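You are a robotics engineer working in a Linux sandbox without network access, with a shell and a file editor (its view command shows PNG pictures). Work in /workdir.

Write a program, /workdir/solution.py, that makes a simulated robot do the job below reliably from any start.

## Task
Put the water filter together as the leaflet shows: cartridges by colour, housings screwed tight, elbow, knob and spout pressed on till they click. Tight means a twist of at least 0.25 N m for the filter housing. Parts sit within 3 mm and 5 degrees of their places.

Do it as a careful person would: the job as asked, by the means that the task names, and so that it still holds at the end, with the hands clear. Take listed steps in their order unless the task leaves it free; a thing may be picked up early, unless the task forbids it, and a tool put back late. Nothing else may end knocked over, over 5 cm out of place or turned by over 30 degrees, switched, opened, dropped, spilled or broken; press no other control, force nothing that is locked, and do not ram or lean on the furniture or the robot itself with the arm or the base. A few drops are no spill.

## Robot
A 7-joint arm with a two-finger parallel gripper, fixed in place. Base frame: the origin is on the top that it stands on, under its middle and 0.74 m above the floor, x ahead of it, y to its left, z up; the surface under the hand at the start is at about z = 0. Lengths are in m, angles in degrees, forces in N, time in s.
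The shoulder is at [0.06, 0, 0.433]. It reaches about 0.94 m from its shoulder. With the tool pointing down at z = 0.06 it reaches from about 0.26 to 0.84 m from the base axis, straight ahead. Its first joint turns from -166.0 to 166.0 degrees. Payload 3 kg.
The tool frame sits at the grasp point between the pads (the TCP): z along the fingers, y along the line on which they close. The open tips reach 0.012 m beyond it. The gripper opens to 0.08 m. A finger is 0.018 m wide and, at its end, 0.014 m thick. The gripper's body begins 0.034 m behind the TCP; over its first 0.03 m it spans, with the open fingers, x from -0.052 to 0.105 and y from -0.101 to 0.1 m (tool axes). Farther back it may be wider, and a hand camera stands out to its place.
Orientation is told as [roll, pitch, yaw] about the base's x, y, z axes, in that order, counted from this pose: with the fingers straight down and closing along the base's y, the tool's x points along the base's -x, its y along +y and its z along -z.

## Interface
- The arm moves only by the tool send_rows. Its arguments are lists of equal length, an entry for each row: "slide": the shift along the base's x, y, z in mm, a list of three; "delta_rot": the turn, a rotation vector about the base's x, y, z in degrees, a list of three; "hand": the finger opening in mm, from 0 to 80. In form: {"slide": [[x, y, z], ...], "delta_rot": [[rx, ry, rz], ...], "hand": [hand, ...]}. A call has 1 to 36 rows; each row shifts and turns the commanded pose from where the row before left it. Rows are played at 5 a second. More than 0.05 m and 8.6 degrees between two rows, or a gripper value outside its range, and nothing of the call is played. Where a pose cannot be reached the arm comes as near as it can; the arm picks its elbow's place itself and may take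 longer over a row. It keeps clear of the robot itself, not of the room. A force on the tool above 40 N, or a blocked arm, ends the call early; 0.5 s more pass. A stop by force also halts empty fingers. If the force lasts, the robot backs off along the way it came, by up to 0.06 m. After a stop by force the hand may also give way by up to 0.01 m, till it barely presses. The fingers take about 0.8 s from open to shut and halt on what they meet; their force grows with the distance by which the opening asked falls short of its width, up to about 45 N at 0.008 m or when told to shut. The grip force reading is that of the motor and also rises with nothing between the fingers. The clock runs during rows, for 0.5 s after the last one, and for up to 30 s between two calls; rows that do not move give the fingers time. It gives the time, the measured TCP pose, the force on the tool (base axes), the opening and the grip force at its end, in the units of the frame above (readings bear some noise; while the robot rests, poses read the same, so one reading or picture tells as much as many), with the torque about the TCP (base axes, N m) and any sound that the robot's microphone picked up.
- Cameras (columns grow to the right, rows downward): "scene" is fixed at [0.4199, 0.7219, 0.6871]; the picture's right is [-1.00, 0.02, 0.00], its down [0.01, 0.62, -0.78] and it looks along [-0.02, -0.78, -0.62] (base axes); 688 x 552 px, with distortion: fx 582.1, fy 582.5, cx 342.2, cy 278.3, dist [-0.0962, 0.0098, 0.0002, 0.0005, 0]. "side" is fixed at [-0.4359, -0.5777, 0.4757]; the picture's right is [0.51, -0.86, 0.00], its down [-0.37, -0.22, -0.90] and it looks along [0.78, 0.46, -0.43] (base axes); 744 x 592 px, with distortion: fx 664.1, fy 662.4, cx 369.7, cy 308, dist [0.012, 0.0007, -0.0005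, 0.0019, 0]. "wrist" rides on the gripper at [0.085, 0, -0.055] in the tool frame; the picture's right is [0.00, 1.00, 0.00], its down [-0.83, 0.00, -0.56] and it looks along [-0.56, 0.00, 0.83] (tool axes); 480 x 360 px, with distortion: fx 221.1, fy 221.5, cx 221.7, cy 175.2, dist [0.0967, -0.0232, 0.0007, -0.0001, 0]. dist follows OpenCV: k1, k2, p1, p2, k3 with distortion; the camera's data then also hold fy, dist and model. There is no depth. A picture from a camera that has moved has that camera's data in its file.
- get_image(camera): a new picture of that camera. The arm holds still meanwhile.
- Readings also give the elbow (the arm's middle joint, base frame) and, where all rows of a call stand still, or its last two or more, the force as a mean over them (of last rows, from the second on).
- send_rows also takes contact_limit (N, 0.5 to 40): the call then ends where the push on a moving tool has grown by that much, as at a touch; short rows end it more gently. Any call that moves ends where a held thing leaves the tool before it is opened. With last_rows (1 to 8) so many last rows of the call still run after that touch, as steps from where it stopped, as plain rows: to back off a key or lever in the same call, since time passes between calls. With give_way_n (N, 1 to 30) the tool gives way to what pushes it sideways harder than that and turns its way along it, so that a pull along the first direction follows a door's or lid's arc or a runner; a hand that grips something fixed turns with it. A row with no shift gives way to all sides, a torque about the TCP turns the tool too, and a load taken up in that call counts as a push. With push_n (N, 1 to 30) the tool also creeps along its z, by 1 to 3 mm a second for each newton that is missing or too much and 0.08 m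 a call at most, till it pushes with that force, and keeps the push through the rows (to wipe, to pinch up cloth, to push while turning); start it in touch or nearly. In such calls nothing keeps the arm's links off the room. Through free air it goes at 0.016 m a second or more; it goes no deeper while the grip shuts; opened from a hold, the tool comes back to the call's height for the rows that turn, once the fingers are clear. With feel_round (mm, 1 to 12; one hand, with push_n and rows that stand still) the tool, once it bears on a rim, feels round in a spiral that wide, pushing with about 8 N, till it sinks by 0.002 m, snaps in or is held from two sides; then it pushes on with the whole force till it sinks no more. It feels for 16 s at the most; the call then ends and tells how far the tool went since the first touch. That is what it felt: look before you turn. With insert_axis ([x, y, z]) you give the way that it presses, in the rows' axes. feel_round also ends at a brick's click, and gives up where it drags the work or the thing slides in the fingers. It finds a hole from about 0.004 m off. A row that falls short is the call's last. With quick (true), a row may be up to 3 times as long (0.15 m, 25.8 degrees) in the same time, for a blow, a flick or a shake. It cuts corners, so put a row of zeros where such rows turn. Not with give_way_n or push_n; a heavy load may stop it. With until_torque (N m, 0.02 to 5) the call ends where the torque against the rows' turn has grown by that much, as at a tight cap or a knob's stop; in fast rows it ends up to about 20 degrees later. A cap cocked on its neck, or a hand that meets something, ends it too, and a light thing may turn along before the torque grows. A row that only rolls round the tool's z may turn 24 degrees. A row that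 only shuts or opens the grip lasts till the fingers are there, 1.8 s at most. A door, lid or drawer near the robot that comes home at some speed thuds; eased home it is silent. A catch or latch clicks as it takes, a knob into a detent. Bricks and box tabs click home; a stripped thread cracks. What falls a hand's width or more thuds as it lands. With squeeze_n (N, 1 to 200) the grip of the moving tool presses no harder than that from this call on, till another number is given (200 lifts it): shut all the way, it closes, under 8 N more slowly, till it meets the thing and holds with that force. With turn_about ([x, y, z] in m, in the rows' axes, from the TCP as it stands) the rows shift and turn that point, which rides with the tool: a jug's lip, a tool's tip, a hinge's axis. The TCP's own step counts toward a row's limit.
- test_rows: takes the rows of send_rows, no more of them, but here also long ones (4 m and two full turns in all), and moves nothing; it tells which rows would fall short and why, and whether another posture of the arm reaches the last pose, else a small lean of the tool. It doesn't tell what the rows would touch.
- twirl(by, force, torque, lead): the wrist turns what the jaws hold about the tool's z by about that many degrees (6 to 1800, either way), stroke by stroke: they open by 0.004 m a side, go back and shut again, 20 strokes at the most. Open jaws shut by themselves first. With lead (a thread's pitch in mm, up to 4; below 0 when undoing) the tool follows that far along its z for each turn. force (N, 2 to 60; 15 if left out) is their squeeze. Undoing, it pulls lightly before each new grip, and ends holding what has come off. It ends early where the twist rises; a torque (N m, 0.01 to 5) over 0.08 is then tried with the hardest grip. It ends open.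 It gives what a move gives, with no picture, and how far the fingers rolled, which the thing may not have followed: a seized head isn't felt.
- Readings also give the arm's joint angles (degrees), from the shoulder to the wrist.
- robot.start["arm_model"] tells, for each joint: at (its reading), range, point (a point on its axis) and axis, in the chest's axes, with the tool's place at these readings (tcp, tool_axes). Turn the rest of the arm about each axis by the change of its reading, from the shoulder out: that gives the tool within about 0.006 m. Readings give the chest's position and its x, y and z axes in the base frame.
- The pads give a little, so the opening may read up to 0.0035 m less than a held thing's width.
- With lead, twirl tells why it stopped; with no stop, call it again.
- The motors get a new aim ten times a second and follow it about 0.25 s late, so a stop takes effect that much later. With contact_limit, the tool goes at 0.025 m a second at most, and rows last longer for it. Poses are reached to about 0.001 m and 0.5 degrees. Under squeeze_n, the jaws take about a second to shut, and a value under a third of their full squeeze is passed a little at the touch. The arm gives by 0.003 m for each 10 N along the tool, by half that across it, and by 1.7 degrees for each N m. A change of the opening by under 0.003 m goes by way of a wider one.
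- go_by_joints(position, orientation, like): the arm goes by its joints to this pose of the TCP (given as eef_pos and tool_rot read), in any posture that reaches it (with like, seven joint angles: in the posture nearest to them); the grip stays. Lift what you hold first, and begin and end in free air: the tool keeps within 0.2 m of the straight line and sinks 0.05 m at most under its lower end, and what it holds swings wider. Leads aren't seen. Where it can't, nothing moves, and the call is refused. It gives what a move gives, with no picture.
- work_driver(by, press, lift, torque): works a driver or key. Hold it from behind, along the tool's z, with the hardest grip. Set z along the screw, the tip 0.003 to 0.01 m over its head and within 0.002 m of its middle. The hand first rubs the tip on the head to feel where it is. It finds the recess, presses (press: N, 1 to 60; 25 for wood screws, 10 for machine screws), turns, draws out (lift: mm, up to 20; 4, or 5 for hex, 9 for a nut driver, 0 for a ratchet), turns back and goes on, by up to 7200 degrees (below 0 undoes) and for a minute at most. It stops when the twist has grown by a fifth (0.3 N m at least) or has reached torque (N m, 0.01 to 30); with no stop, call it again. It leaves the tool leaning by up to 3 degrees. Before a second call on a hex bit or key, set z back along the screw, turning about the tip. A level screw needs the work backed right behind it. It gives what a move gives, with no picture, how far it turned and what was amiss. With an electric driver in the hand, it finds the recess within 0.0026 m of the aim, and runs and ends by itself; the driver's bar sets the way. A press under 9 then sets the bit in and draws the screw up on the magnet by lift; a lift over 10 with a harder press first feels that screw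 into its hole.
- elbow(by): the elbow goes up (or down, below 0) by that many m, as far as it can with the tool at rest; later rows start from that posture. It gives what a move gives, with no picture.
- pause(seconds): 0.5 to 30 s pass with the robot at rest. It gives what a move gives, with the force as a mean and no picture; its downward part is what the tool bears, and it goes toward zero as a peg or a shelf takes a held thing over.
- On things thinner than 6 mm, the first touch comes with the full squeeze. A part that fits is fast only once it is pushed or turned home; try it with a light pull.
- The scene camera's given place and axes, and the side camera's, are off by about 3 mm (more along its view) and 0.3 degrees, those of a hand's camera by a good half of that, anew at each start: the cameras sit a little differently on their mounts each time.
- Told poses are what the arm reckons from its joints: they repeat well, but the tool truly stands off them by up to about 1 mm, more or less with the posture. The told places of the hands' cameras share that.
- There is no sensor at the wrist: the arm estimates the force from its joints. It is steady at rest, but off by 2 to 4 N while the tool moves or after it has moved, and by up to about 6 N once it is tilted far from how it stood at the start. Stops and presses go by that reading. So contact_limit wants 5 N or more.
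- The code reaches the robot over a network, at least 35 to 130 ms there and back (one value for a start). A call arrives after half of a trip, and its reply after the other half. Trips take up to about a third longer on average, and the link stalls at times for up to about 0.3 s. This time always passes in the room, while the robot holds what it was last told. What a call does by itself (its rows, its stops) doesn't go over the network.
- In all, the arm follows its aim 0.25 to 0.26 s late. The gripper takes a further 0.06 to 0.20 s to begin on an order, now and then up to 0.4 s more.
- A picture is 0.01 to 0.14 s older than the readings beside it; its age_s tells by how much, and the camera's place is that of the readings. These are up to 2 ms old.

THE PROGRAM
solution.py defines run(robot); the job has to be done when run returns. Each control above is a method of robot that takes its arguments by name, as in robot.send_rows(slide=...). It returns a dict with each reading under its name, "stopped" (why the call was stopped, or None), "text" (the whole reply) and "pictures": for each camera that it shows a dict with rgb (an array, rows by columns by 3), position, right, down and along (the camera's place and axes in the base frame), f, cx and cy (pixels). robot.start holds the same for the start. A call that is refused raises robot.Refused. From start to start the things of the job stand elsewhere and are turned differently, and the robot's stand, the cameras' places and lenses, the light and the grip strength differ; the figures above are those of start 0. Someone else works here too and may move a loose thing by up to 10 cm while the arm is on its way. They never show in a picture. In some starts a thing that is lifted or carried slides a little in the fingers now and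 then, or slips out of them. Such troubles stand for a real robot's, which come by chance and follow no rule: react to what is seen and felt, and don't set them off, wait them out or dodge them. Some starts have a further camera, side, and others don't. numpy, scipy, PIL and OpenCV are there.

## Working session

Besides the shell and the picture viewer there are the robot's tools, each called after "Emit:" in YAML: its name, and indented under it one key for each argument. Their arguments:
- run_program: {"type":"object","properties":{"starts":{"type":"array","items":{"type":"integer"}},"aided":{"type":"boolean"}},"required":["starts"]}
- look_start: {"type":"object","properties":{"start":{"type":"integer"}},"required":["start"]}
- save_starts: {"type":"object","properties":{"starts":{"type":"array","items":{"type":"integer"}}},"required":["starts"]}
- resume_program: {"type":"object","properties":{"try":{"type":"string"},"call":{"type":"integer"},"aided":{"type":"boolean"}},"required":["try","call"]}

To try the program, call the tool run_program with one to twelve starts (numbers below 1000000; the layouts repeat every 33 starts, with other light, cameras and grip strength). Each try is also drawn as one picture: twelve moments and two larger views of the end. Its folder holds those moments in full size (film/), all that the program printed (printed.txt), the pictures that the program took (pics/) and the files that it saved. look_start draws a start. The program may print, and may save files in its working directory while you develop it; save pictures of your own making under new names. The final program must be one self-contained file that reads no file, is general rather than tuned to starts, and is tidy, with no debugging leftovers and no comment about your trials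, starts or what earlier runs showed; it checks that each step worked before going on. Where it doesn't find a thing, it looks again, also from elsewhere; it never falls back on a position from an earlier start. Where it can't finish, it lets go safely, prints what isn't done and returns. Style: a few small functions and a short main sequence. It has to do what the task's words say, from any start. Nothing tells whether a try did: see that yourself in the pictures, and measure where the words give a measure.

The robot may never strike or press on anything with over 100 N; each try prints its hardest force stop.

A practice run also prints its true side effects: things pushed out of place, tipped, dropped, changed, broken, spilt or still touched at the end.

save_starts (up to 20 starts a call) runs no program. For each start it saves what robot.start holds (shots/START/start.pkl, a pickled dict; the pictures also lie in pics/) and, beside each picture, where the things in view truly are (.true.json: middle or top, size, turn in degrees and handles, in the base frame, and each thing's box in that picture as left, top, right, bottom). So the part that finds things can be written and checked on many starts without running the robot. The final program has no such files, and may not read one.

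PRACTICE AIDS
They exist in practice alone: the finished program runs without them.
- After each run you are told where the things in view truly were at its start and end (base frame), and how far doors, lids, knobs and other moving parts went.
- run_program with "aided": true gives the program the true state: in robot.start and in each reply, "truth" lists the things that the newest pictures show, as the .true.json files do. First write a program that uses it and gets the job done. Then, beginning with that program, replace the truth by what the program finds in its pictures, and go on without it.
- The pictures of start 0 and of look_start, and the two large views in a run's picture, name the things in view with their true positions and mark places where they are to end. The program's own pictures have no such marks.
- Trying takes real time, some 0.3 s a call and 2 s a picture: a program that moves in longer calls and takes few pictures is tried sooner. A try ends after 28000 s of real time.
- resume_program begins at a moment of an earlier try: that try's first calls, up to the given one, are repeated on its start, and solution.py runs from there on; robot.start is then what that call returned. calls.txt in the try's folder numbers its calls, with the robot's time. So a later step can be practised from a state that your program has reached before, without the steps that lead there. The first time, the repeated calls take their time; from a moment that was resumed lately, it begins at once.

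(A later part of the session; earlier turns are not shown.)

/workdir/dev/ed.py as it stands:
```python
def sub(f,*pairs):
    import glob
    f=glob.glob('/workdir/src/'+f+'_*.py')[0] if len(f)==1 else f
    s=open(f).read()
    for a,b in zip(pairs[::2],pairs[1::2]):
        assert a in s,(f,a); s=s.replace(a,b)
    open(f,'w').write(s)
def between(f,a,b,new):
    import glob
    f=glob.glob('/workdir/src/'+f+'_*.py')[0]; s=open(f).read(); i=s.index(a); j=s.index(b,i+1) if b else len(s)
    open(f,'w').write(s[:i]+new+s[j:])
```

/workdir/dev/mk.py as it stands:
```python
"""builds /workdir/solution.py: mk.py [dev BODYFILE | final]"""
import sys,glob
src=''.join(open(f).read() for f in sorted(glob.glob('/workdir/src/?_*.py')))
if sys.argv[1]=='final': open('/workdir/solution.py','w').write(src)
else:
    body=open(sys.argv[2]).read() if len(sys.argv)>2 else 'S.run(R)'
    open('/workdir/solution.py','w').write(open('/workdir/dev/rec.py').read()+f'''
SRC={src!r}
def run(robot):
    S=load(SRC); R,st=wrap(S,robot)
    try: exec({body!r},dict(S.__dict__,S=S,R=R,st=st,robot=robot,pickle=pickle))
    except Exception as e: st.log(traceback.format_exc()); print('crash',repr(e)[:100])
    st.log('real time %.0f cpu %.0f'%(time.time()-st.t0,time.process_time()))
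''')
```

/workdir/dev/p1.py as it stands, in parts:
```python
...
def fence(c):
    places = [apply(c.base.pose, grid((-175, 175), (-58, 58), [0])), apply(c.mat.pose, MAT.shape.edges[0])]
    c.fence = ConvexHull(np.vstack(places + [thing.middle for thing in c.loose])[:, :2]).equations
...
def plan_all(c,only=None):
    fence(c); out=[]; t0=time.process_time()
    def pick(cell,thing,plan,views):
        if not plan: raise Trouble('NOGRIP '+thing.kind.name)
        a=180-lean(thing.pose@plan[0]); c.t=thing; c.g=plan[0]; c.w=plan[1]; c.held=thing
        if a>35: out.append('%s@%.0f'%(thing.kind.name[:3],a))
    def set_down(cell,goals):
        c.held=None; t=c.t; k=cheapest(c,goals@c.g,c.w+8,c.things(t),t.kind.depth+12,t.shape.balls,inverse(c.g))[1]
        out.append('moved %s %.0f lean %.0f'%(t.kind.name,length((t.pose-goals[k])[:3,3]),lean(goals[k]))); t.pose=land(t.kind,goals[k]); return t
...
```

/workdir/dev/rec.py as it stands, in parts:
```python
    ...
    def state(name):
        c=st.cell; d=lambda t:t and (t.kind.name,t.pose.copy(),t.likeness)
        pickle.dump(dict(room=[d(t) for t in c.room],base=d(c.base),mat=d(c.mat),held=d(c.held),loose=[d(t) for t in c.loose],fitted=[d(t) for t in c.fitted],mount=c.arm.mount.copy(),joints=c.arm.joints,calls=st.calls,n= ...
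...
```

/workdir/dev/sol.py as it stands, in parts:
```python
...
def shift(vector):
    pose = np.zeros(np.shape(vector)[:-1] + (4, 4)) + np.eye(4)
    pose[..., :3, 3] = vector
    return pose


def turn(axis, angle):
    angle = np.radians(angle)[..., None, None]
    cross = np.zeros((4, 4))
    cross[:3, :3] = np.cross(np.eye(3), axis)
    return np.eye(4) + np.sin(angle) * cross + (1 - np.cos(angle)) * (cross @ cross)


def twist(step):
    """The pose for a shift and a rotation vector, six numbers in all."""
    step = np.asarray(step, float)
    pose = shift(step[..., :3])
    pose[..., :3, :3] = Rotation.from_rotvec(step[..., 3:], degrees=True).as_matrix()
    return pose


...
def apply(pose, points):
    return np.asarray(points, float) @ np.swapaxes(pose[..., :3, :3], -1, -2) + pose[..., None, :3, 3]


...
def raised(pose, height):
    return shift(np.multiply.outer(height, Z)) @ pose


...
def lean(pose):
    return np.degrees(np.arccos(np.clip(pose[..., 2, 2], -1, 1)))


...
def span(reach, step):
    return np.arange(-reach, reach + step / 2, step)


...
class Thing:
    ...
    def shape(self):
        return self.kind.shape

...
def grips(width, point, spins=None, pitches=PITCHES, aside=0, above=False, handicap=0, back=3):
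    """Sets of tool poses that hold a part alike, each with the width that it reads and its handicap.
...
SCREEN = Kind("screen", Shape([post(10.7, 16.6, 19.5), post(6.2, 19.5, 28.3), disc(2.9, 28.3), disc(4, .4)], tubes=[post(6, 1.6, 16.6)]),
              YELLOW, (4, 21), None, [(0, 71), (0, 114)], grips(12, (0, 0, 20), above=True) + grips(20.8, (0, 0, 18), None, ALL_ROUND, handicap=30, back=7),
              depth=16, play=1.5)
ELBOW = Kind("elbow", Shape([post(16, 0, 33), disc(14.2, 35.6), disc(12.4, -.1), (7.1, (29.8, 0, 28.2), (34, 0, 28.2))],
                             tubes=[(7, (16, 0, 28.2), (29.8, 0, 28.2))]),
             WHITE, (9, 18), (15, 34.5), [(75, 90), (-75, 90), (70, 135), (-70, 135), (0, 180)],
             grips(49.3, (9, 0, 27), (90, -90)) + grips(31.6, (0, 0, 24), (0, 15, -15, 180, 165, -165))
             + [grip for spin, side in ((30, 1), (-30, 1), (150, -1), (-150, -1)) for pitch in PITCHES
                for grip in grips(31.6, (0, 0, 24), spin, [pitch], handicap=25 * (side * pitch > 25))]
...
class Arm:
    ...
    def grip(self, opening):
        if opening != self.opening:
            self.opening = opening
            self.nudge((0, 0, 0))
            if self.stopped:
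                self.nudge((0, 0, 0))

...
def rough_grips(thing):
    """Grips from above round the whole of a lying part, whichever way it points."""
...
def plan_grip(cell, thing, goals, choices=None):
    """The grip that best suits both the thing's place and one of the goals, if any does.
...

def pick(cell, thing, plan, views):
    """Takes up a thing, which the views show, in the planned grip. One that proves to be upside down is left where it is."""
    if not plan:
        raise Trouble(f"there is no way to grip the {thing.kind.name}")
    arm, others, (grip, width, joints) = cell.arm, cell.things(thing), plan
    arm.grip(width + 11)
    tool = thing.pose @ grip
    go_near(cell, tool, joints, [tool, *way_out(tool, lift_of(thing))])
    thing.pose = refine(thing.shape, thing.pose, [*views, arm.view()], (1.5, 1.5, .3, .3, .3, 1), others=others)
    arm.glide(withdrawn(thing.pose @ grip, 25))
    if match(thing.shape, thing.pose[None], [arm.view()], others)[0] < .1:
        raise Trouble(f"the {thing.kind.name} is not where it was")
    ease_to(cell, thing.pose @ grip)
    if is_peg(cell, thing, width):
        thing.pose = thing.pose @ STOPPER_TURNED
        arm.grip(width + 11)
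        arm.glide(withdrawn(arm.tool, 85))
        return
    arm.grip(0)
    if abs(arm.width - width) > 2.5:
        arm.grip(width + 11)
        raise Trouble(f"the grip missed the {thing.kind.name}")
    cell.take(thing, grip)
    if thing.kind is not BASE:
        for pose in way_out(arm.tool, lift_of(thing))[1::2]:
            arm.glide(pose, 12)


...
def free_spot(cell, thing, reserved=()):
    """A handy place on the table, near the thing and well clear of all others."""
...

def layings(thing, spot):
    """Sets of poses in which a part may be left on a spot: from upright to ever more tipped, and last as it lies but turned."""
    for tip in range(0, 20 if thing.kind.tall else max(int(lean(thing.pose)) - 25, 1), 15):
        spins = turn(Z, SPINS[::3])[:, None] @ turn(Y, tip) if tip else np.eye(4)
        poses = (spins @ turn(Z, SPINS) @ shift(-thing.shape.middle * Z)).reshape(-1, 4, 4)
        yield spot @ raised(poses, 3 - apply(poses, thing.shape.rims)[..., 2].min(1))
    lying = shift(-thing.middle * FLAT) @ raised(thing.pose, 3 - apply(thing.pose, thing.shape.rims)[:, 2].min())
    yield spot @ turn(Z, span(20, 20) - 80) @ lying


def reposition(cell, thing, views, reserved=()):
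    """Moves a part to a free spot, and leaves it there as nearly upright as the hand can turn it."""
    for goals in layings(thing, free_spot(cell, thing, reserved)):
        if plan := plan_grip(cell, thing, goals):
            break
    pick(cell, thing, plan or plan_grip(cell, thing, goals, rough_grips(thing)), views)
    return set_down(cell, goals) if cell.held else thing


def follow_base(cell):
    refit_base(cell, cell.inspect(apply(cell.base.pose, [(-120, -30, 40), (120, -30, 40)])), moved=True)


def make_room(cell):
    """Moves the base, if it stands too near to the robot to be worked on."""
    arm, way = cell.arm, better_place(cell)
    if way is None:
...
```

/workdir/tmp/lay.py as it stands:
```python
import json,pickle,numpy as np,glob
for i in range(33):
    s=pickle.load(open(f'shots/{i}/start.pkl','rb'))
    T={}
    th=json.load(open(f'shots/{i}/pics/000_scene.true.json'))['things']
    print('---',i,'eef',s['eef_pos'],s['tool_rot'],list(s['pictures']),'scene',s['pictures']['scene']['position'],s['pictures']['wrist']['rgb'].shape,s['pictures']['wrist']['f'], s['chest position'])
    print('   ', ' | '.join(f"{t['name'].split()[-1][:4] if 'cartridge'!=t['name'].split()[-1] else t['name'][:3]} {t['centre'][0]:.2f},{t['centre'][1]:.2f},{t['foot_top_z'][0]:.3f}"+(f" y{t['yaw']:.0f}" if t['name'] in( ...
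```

```bash
cd /workdir/dev; python3 - <<'E'
from ed import *
sub('b','grips(12, (0, 0, 20), above=True)','grips(12, (0, 0, 20.7), above=True)')
between('j','def layings','def follow_base','''def layings(thing, spot):
    """Sets of poses in which a part may be left on a spot, each with the grips to choose from.

    They run from upright to ever more tipped, then come as it lies but turned, and last anyhow.
    """
    for tip in range(0, 20 if thing.kind.tall else max(int(lean(thing.pose)) - 25, 1), 15):
        spins = turn(Z, SPINS[::3])[:, None] @ turn(Y, tip) if tip else np.eye(4)
        poses = (spins @ turn(Z, SPINS) @ shift(-thing.shape.middle * Z)).reshape(-1, 4, 4)
        yield spot @ raised(poses, 3 - apply(poses, thing.shape.rims)[..., 2].min(1)), thing.kind.grips
    lying = shift(-thing.middle * FLAT) @ raised(thing.pose, 3 - apply(thing.pose, thing.shape.rims)[:, 2].min())
    turned = spot @ turn(Z, span(20, 20) - 80) @ lying
    yield turned, thing.kind.grips
    yield turned, rough_grips(thing)
    yield spot @ turn(Z, SPINS) @ lying, rough_grips(thing)


def reposition(cell, thing, views, reserved=()):
    """Moves a part to a free spot, and leaves it there as nearly upright as the hand can turn it."""
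    for goals, choices in layings(thing, free_spot(cell, thing, reserved)):
        if plan := plan_grip(cell, thing, goals, choices):
            break
    pick(cell, thing, plan, views, leeway=.3)
    return set_down(cell, goals) if cell.held else thing


''')
sub('i','def pick(cell, thing, plan, views):\n    """Takes up a thing, which the views show, in the planned grip. One that proves to be upside down is left where it is."""',
'def pick(cell, thing, plan, views, leeway=0):\n    """Takes up a thing, which the views show, in the planned grip. One that proves to be upside down is left where it is.\n\n    The leeway is the share by which the grip\'s width may differ from the planned one.\n    """',
'if abs(arm.width - width) > 2.5:','if abs(arm.width - width) > max(2.5, leeway * width):')
sub('/workdir/dev/p1.py','def pick(cell,thing,plan,views):','def pick(cell,thing,plan,views,leeway=0):')
E
grep -av cell=S ../runs/027_start147/log.txt | awk '$1>1185 && $1<1270' | grep -av "      <\|go_b\|refit_base\|  base" | cut -c1-200; ls ../runs/027_start147/*.pkl | grep -v w_
```

```text
1185.8 #655 send 0.0 0.0 12.0 n1 | p 381.8 -173.7 97.4 r 0 -30 131 F 2 -0 1 w 12.0
1185.8 #656 view 159
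1185.8 >> refit_held   ->  (0s)
1185.8    held 18.6 -0.1 29.3 lean 382.9 -174.8 62.7 lean 5.4 yaw 80.7
1186.8 #657 send 0.9 -0.5 -4.2 n1 | p 382.5 -174.5 93.8 r -0 -35 130 F 1 1 2 w 12.0
1188.0 #658 send 0.2 0.2 -4.6 n3 | p 382.7 -174.6 89.2 r -0 -35 130 F 0 0 3 w 12.0
1189.5 #659 send -0.1 0.3 -18.1 n10 | p 383.7 -174.5 87.2 r -0 -35 130 F 3 -1 3 w 12.0 stopped in row 5: F changed by as much as was asked; the commanded pose now lies on the row's line, as far along 
1190.3 #660 send 0.0 0.0 12.0 n1 | p 382.7 -173.7 98.9 r -0 -35 130 F 2 -1 1 w 12.0
1191.1 #661 send 1.5 -2.3 -4.7 n1 | p 384.6 -176.3 94.5 r 0 -36 131 F 1 0 3 w 12.0
1192.2 #662 send -0.2 0.3 -4.3 n3 | p 384.8 -176.4 90.2 r 0 -36 131 F 2 0 2 w 12.0
1194.0 #663 send -0.4 0.4 -19.1 n10 | p 386.0 -176.9 86.2 r 0 -36 131 F 3 -0 4 w 12.0 stopped in row 6: F changed by as much as was asked; the commanded pose now lies on the row's line, as far along a
1194.8 #664 send 0.0 0.0 12.0 n1 | p 383.7 -175.8 97.2 r 0 -36 131 F 2 0 -1 w 12.0
1195.5 #665 send -2.5 3.3 -4.0 n1 | p 382.2 -172.7 93.9 r -0 -35 130 F 2 0 0 w 12.0
1196.7 #666 send -1.1 0.2 -4.7 n3 | p 380.1 -172.9 88.9 r -0 -35 130 F 3 0 2 w 12.0
1198.1 #667 send 1.0 0.4 -17.8 n9 | p 380.8 -173.1 86.8 r -0 -35 130 F 3 0 2 w 12.0 stopped in row 4: F changed by as much as was asked; the commanded pose now lies on the row's line, as far along as 
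1198.9 #668 send 0.0 0.0 12.0 n1 | p 380.4 -172.2 98.7 r -0 -35 130 F 3 1 -0 w 12.0
1199.7 #669 send 3.9 -0.7 -4.9 n1 | p 385.1 -173.1 93.8 r 0 -35 131 F 1 1 1 w 12.0
1200.8 #670 send -0.9 0.5 -4.0 n3 | p 383.6 -172.9 90.5 r 0 -35 131 F 0 2 2 w 12.0
1202.5 #671 send 0.6 0.3 -19.4 n10 | p 384.2 -172.9 86.2 r 0 -35 131 F 1 1 2 w 12.0 stopped in row 6: F changed by as much as was asked; the commanded pose now lies on the row's line, as far along as 
1203.3 #672 send 0.0 0.0 12.0 n1 | p 384.2 -172.7 98.1 r 0 -35 131 F 3 1 1 w 12.0
1204.0 #673 send -3.0 -2.8 -4.9 n1 | p 380.9 -175.1 93.3 r 0 -36 130 F 3 2 2 w 12.0
1205.2 #674 send 0.6 -0.5 -4.1 n3 | p 381.6 -175.9 89.5 r 0 -36 130 F 2 1 3 w 12.0
1207.0 #675 send -0.2 0.4 -18.4 n10 | p 382.0 -176.7 84.4 r 0 -36 130 F 2 0 1 w 12.0 stopped in row 6: F changed by as much as was asked; the commanded pose now lies on the row's line, as far along as
1207.8 #676 send 0.0 0.0 12.0 n1 | p 381.6 -175.6 96.5 r 0 -36 130 F 3 0 -0 w 12.0
1208.6 #677 send 4.1 -2.1 -5.1 n1 | p 386.0 -178.4 91.9 r -0 -35 130 F 4 1 1 w 12.0
1209.7 #678 send -0.4 0.6 -4.5 n3 | p 385.9 -177.3 87.1 r -0 -35 131 F 4 1 2 w 12.0
1211.7 #679 send -0.3 -0.5 -16.0 n8 | p 387.9 -180.6 81.0 r -0 -35 131 F 3 -1 1 w 11.6 stopped in row 7: F changed by as much as was asked; the commanded pose now lies on the row's line, as far along 
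1212.4 #680 send 0.0 0.0 12.0 n1 | p 387.5 -180.4 93.0 r -0 -35 131 F 4 0 -0 w 11.6
1213.2 #681 send -7.8 9.7 -5.0 n1 | p 380.6 -170.7 88.8 r -0 -35 131 F 2 -0 1 w 11.6
1214.4 #682 send -1.0 -0.1 -4.8 n3 | p 379.5 -171.1 83.3 r -0 -35 131 F 2 0 2 w 11.6
1216.5 #683 send 0.2 0.3 -12.2 n7 | p 379.8 -171.5 76.3 r -0 -35 131 F 3 1 3 w 11.6 stopped in row 7: F changed by as much as was asked; the commanded pose now lies on the row's line, as far along as 
1217.3 #684 send 0.0 0.0 12.0 n1 | p 378.9 -170.7 88.2 r -0 -35 131 F 2 1 1 w 11.6
1217.3 #685 view 160
1217.3 >> refit_held   ->  (0s)
1217.3    held 15.8 -0.2 30.7 lean 375.9 -166.9 54.0 lean 5.0 yaw 80.5
1218.3 #686 send 3.8 -3.8 -5.1 n1 | p 383.0 -174.5 82.5 r 0 -30 130 F 1 1 1 w 11.6
1219.2 #687 send -0.3 -0.0 -3.4 n2 | p 383.3 -174.7 79.2 r 0 -30 130 F 2 -0 1 w 11.6
1220.8 #688 send -0.6 0.2 -8.3 n5 | p 382.7 -174.6 76.8 r 0 -31 130 F 0 1 2 w 11.6 stopped in row 5: F changed by as much as was asked; the commanded pose now lies on the row's line, as far along as t
1221.6 #689 send 0.0 0.0 12.0 n1 | p 382.8 -174.2 88.9 r 0 -30 130 F 2 0 0 w 11.6
1222.4 #690 send 1.3 -2.0 -5.1 n1 | p 383.7 -176.3 83.9 r 0 -30 130 F 2 1 2 w 11.6
1223.6 #691 send 0.4 0.1 -4.1 n3 | p 384.5 -176.9 80.1 r 0 -30 130 F 2 1 3 w 11.6
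1224.8 #692 send -0.4 0.7 -9.2 n5 | p 384.5 -176.7 79.1 r 0 -30 130 F 2 2 4 w 11.6 stopped in row 3: F changed by as much as was asked; the commanded pose now lies on the row's line, as far along as t
1225.6 #693 send 0.0 0.0 12.0 n1 | p 384.1 -176.2 90.6 r 0 -30 130 F 3 1 1 w 11.6
1226.4 #694 send -2.9 3.5 -4.5 n1 | p 381.6 -173.1 86.0 r 0 -30 131 F 2 0 2 w 11.6
1227.3 #695 send -0.4 0.4 -3.9 n2 | p 381.0 -172.8 82.7 r 0 -30 131 F 2 -0 4 w 11.6
1229.2 #696 send 0.2 0.1 -11.8 n6 | p 381.4 -173.1 75.7 r 0 -30 131 F 2 0 4 w 11.6 stopped in row 6: F changed by as much as was asked; the commanded pose now lies on the row's line, as far along as t
1229.2 >> lower   False ->  (1s)
1230.3 #697 send 0.0 0.0 0.0 n1 | p 381.3 -173.0 75.6 r 0 -30 131 F 1 0 3 w 19.6
1231.9 #698 send 28.2 -32.3 73.4 n5 | p 409.1 -205.4 148.9 r 0 -30 131 F 1 -0 0 w 19.6
1231.9 >> set_in  -150.0 12.0 37.5 lean 0.0 yaw 0.0 -> <screen 380.2 -171.6 41.1 lean 0.1 yaw 80.5 L0.00> (2s)
1235.7 #700 send 0.0 0.0 0.0 n1 | p 387.5 -211.4 171.9 r 0 -4 100 F 3 -1 1 w 79.6
1235.7 #701 view 161
1238.2 #703 view 162
1238.2 >> scrutinise  <screen 380.2 -171.6 41.1 lean 0.1 yaw 80.5 L0.00> -> <screen 380.5 -174.3 37.1 lean 0.1 yaw 82.8 L-0.23>  (2s)
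1238.2 TROUBLE the screen is not where it was
1239.2 #704 send 0.0 0.0 0.0 n1 | p 348.8 -197.8 172.0 r 0 -4 40 F 2 1 2 w 79.6
1240.2 #705 send 0.0 0.0 0.0 n1 | p 348.8 -197.8 172.0 r 0 -4 40 F 2 1 2 w 79.6
1240.2 >> back_off  ->  (0s)
1242.3 #707 view 163
1245.3 #709 view 164
1247.6 #711 view 165
1251.8 #713 view 166
1254.9 #715 view 167
1254.9 >> scrutinise  <screen 380.2 -171.6 41.1 lean 0.1 yaw 80.5 L0.45> -> <screen 378.9 -175.4 38.1 lean 0.1 yaw 75.4 L-0.26>  (2s)
1257.3 #717 view 168
1260.8 #720 view 169
1260.8 >> scrutinise  <screen 360.4 -152.6 49.5 lean 66.0 yaw -224.0 L0.40> -> <screen 360.8 -152.2 48.5 lean 66.0 yaw -222.5 L0.41>  (2s)
1260.8 >> find_parts   380.2 -171.6 0.0 200  True ->  (5s)
1260.8 >> find_again  <screen 380.2 -171.6 41.1 lean 0.1 yaw 80.5 L0.00> ->  (7s)
1260.8 >> choose  screen -150.0 12.0 37.5 lean 0.0 yaw 0.0  -> <screen 360.8 -152.2 48.5 lean 66.0 yaw -222.5 L0.41> (0s)
1264.7 #723 view 170
1268.2 #726 view 171
1268.2 >> scrutinise  <screen 360.8 -152.2 48.5 lean 66.0 yaw -222.5 L0.41> -> <screen 361.1 -152.0 48.5 lean 66.0 yaw -222.5 L0.43>  (2s)
1268.2 >> is_seated  <screen 361.1 -152.0 48.5 lean 66.0 yaw -222.5 L0.41> -150.0 12.0 37.5 lean 0.0 yaw 0.0 -> False (0s)
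1268.2 >> plan_grip  <screen 361.1 -152.0 48.5 lean 66.0 yaw -222.5 L0.41>  ->  (1s)
1268.2 >> free_spot  <screen 361.1 -152.0 48.5 lean 66.0 yaw -222.5 L0.41>  -> 420.0 280.0 0.0 lean 0.0 yaw 0.0 (0s)
1268.2 >> plan_grip  <screen 361.1 -152.0 48.5 lean 66.0 yaw -222.5 L0.41>  ->  (1s)
1268.2 >> plan_grip  <screen 361.1 -152.0 48.5 lean 66.0 yaw -222.5 L0.41>  ->  (1s)
1268.2 >> plan_grip  <screen 361.1 -152.0 48.5 lean 66.0 yaw -222.5 L0.41>  ->  (1s)
1268.2 >> plan_grip  <screen 361.1 -152.0 48.5 lean 66.0 yaw -222.5 L0.41>  ->  (1s)
1268.2 >> plan_grip  <screen 361.1 -152.0 48.5 lean 66.0 yaw -222.5 L0.41>  ->  (1s)
1268.2 >> plan_grip  <screen 361.1 -152.0 48.5 lean 66.0 yaw -222.5 L0.41>  ->  (1s)
1268.2 >> plan_grip  <screen 361.1 -152.0 48.5 lean 66.0 yaw -222.5 L0.41>  ->  (1s)
1268.2 >> plan_grip  <screen 361.1 -152.0 48.5 lean 66.0 yaw -222.5 L0.41>   ->  (1s)
1268.2 TROUBLE there is no way to grip the screen
../runs/027_start147/fit_01.pkl
../runs/027_start147/fit_02.pkl
../runs/027_start147/fit_03.pkl
../runs/027_start147/fit_04.pkl
../runs/027_start147/fit_05.pkl
../runs/027_start147/fit_06.pkl
../runs/027_start147/fit_07.pkl
../runs/027_start147/fit_08.pkl
../runs/027_start147/fit_09.pkl
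../runs/027_start147/fit_10.pkl
../runs/027_start147/fit_11.pkl
../runs/027_start147/fit_12.pkl
../runs/027_start147/survey_81.pkl
../runs/027_start147/survey_827.pkl
```

```bash
cd /workdir/dev; cat > q52.py <<'E'
from p1 import *
c=state('028_start119','fit_13'); fence(c)
el=[t for t in c.loose if t.kind is ELBOW][0]
el.pose=twist([305.3,-233.8,23.9,-7.0,111.4,-105.8])
for goals,ch in layings(el,free_spot(c,el)):
    p=plan_grip(c,el,goals,ch); print(len(goals),len(ch),p and p[1])
E
OMP_NUM_THREADS=1 timeout 100 python3 q52.py; cd ..; python3 dev/mk.py dev; python3 -m pyflakes dev/sol.py 2>/dev/null | head; cp -r src src_backup_0535
```

```text
36 470 None
432 470 None
432 470 None
432 470 None
432 470 None
3 470 None
3 168 38.703927200239605
36 168 38.703927200239605
```

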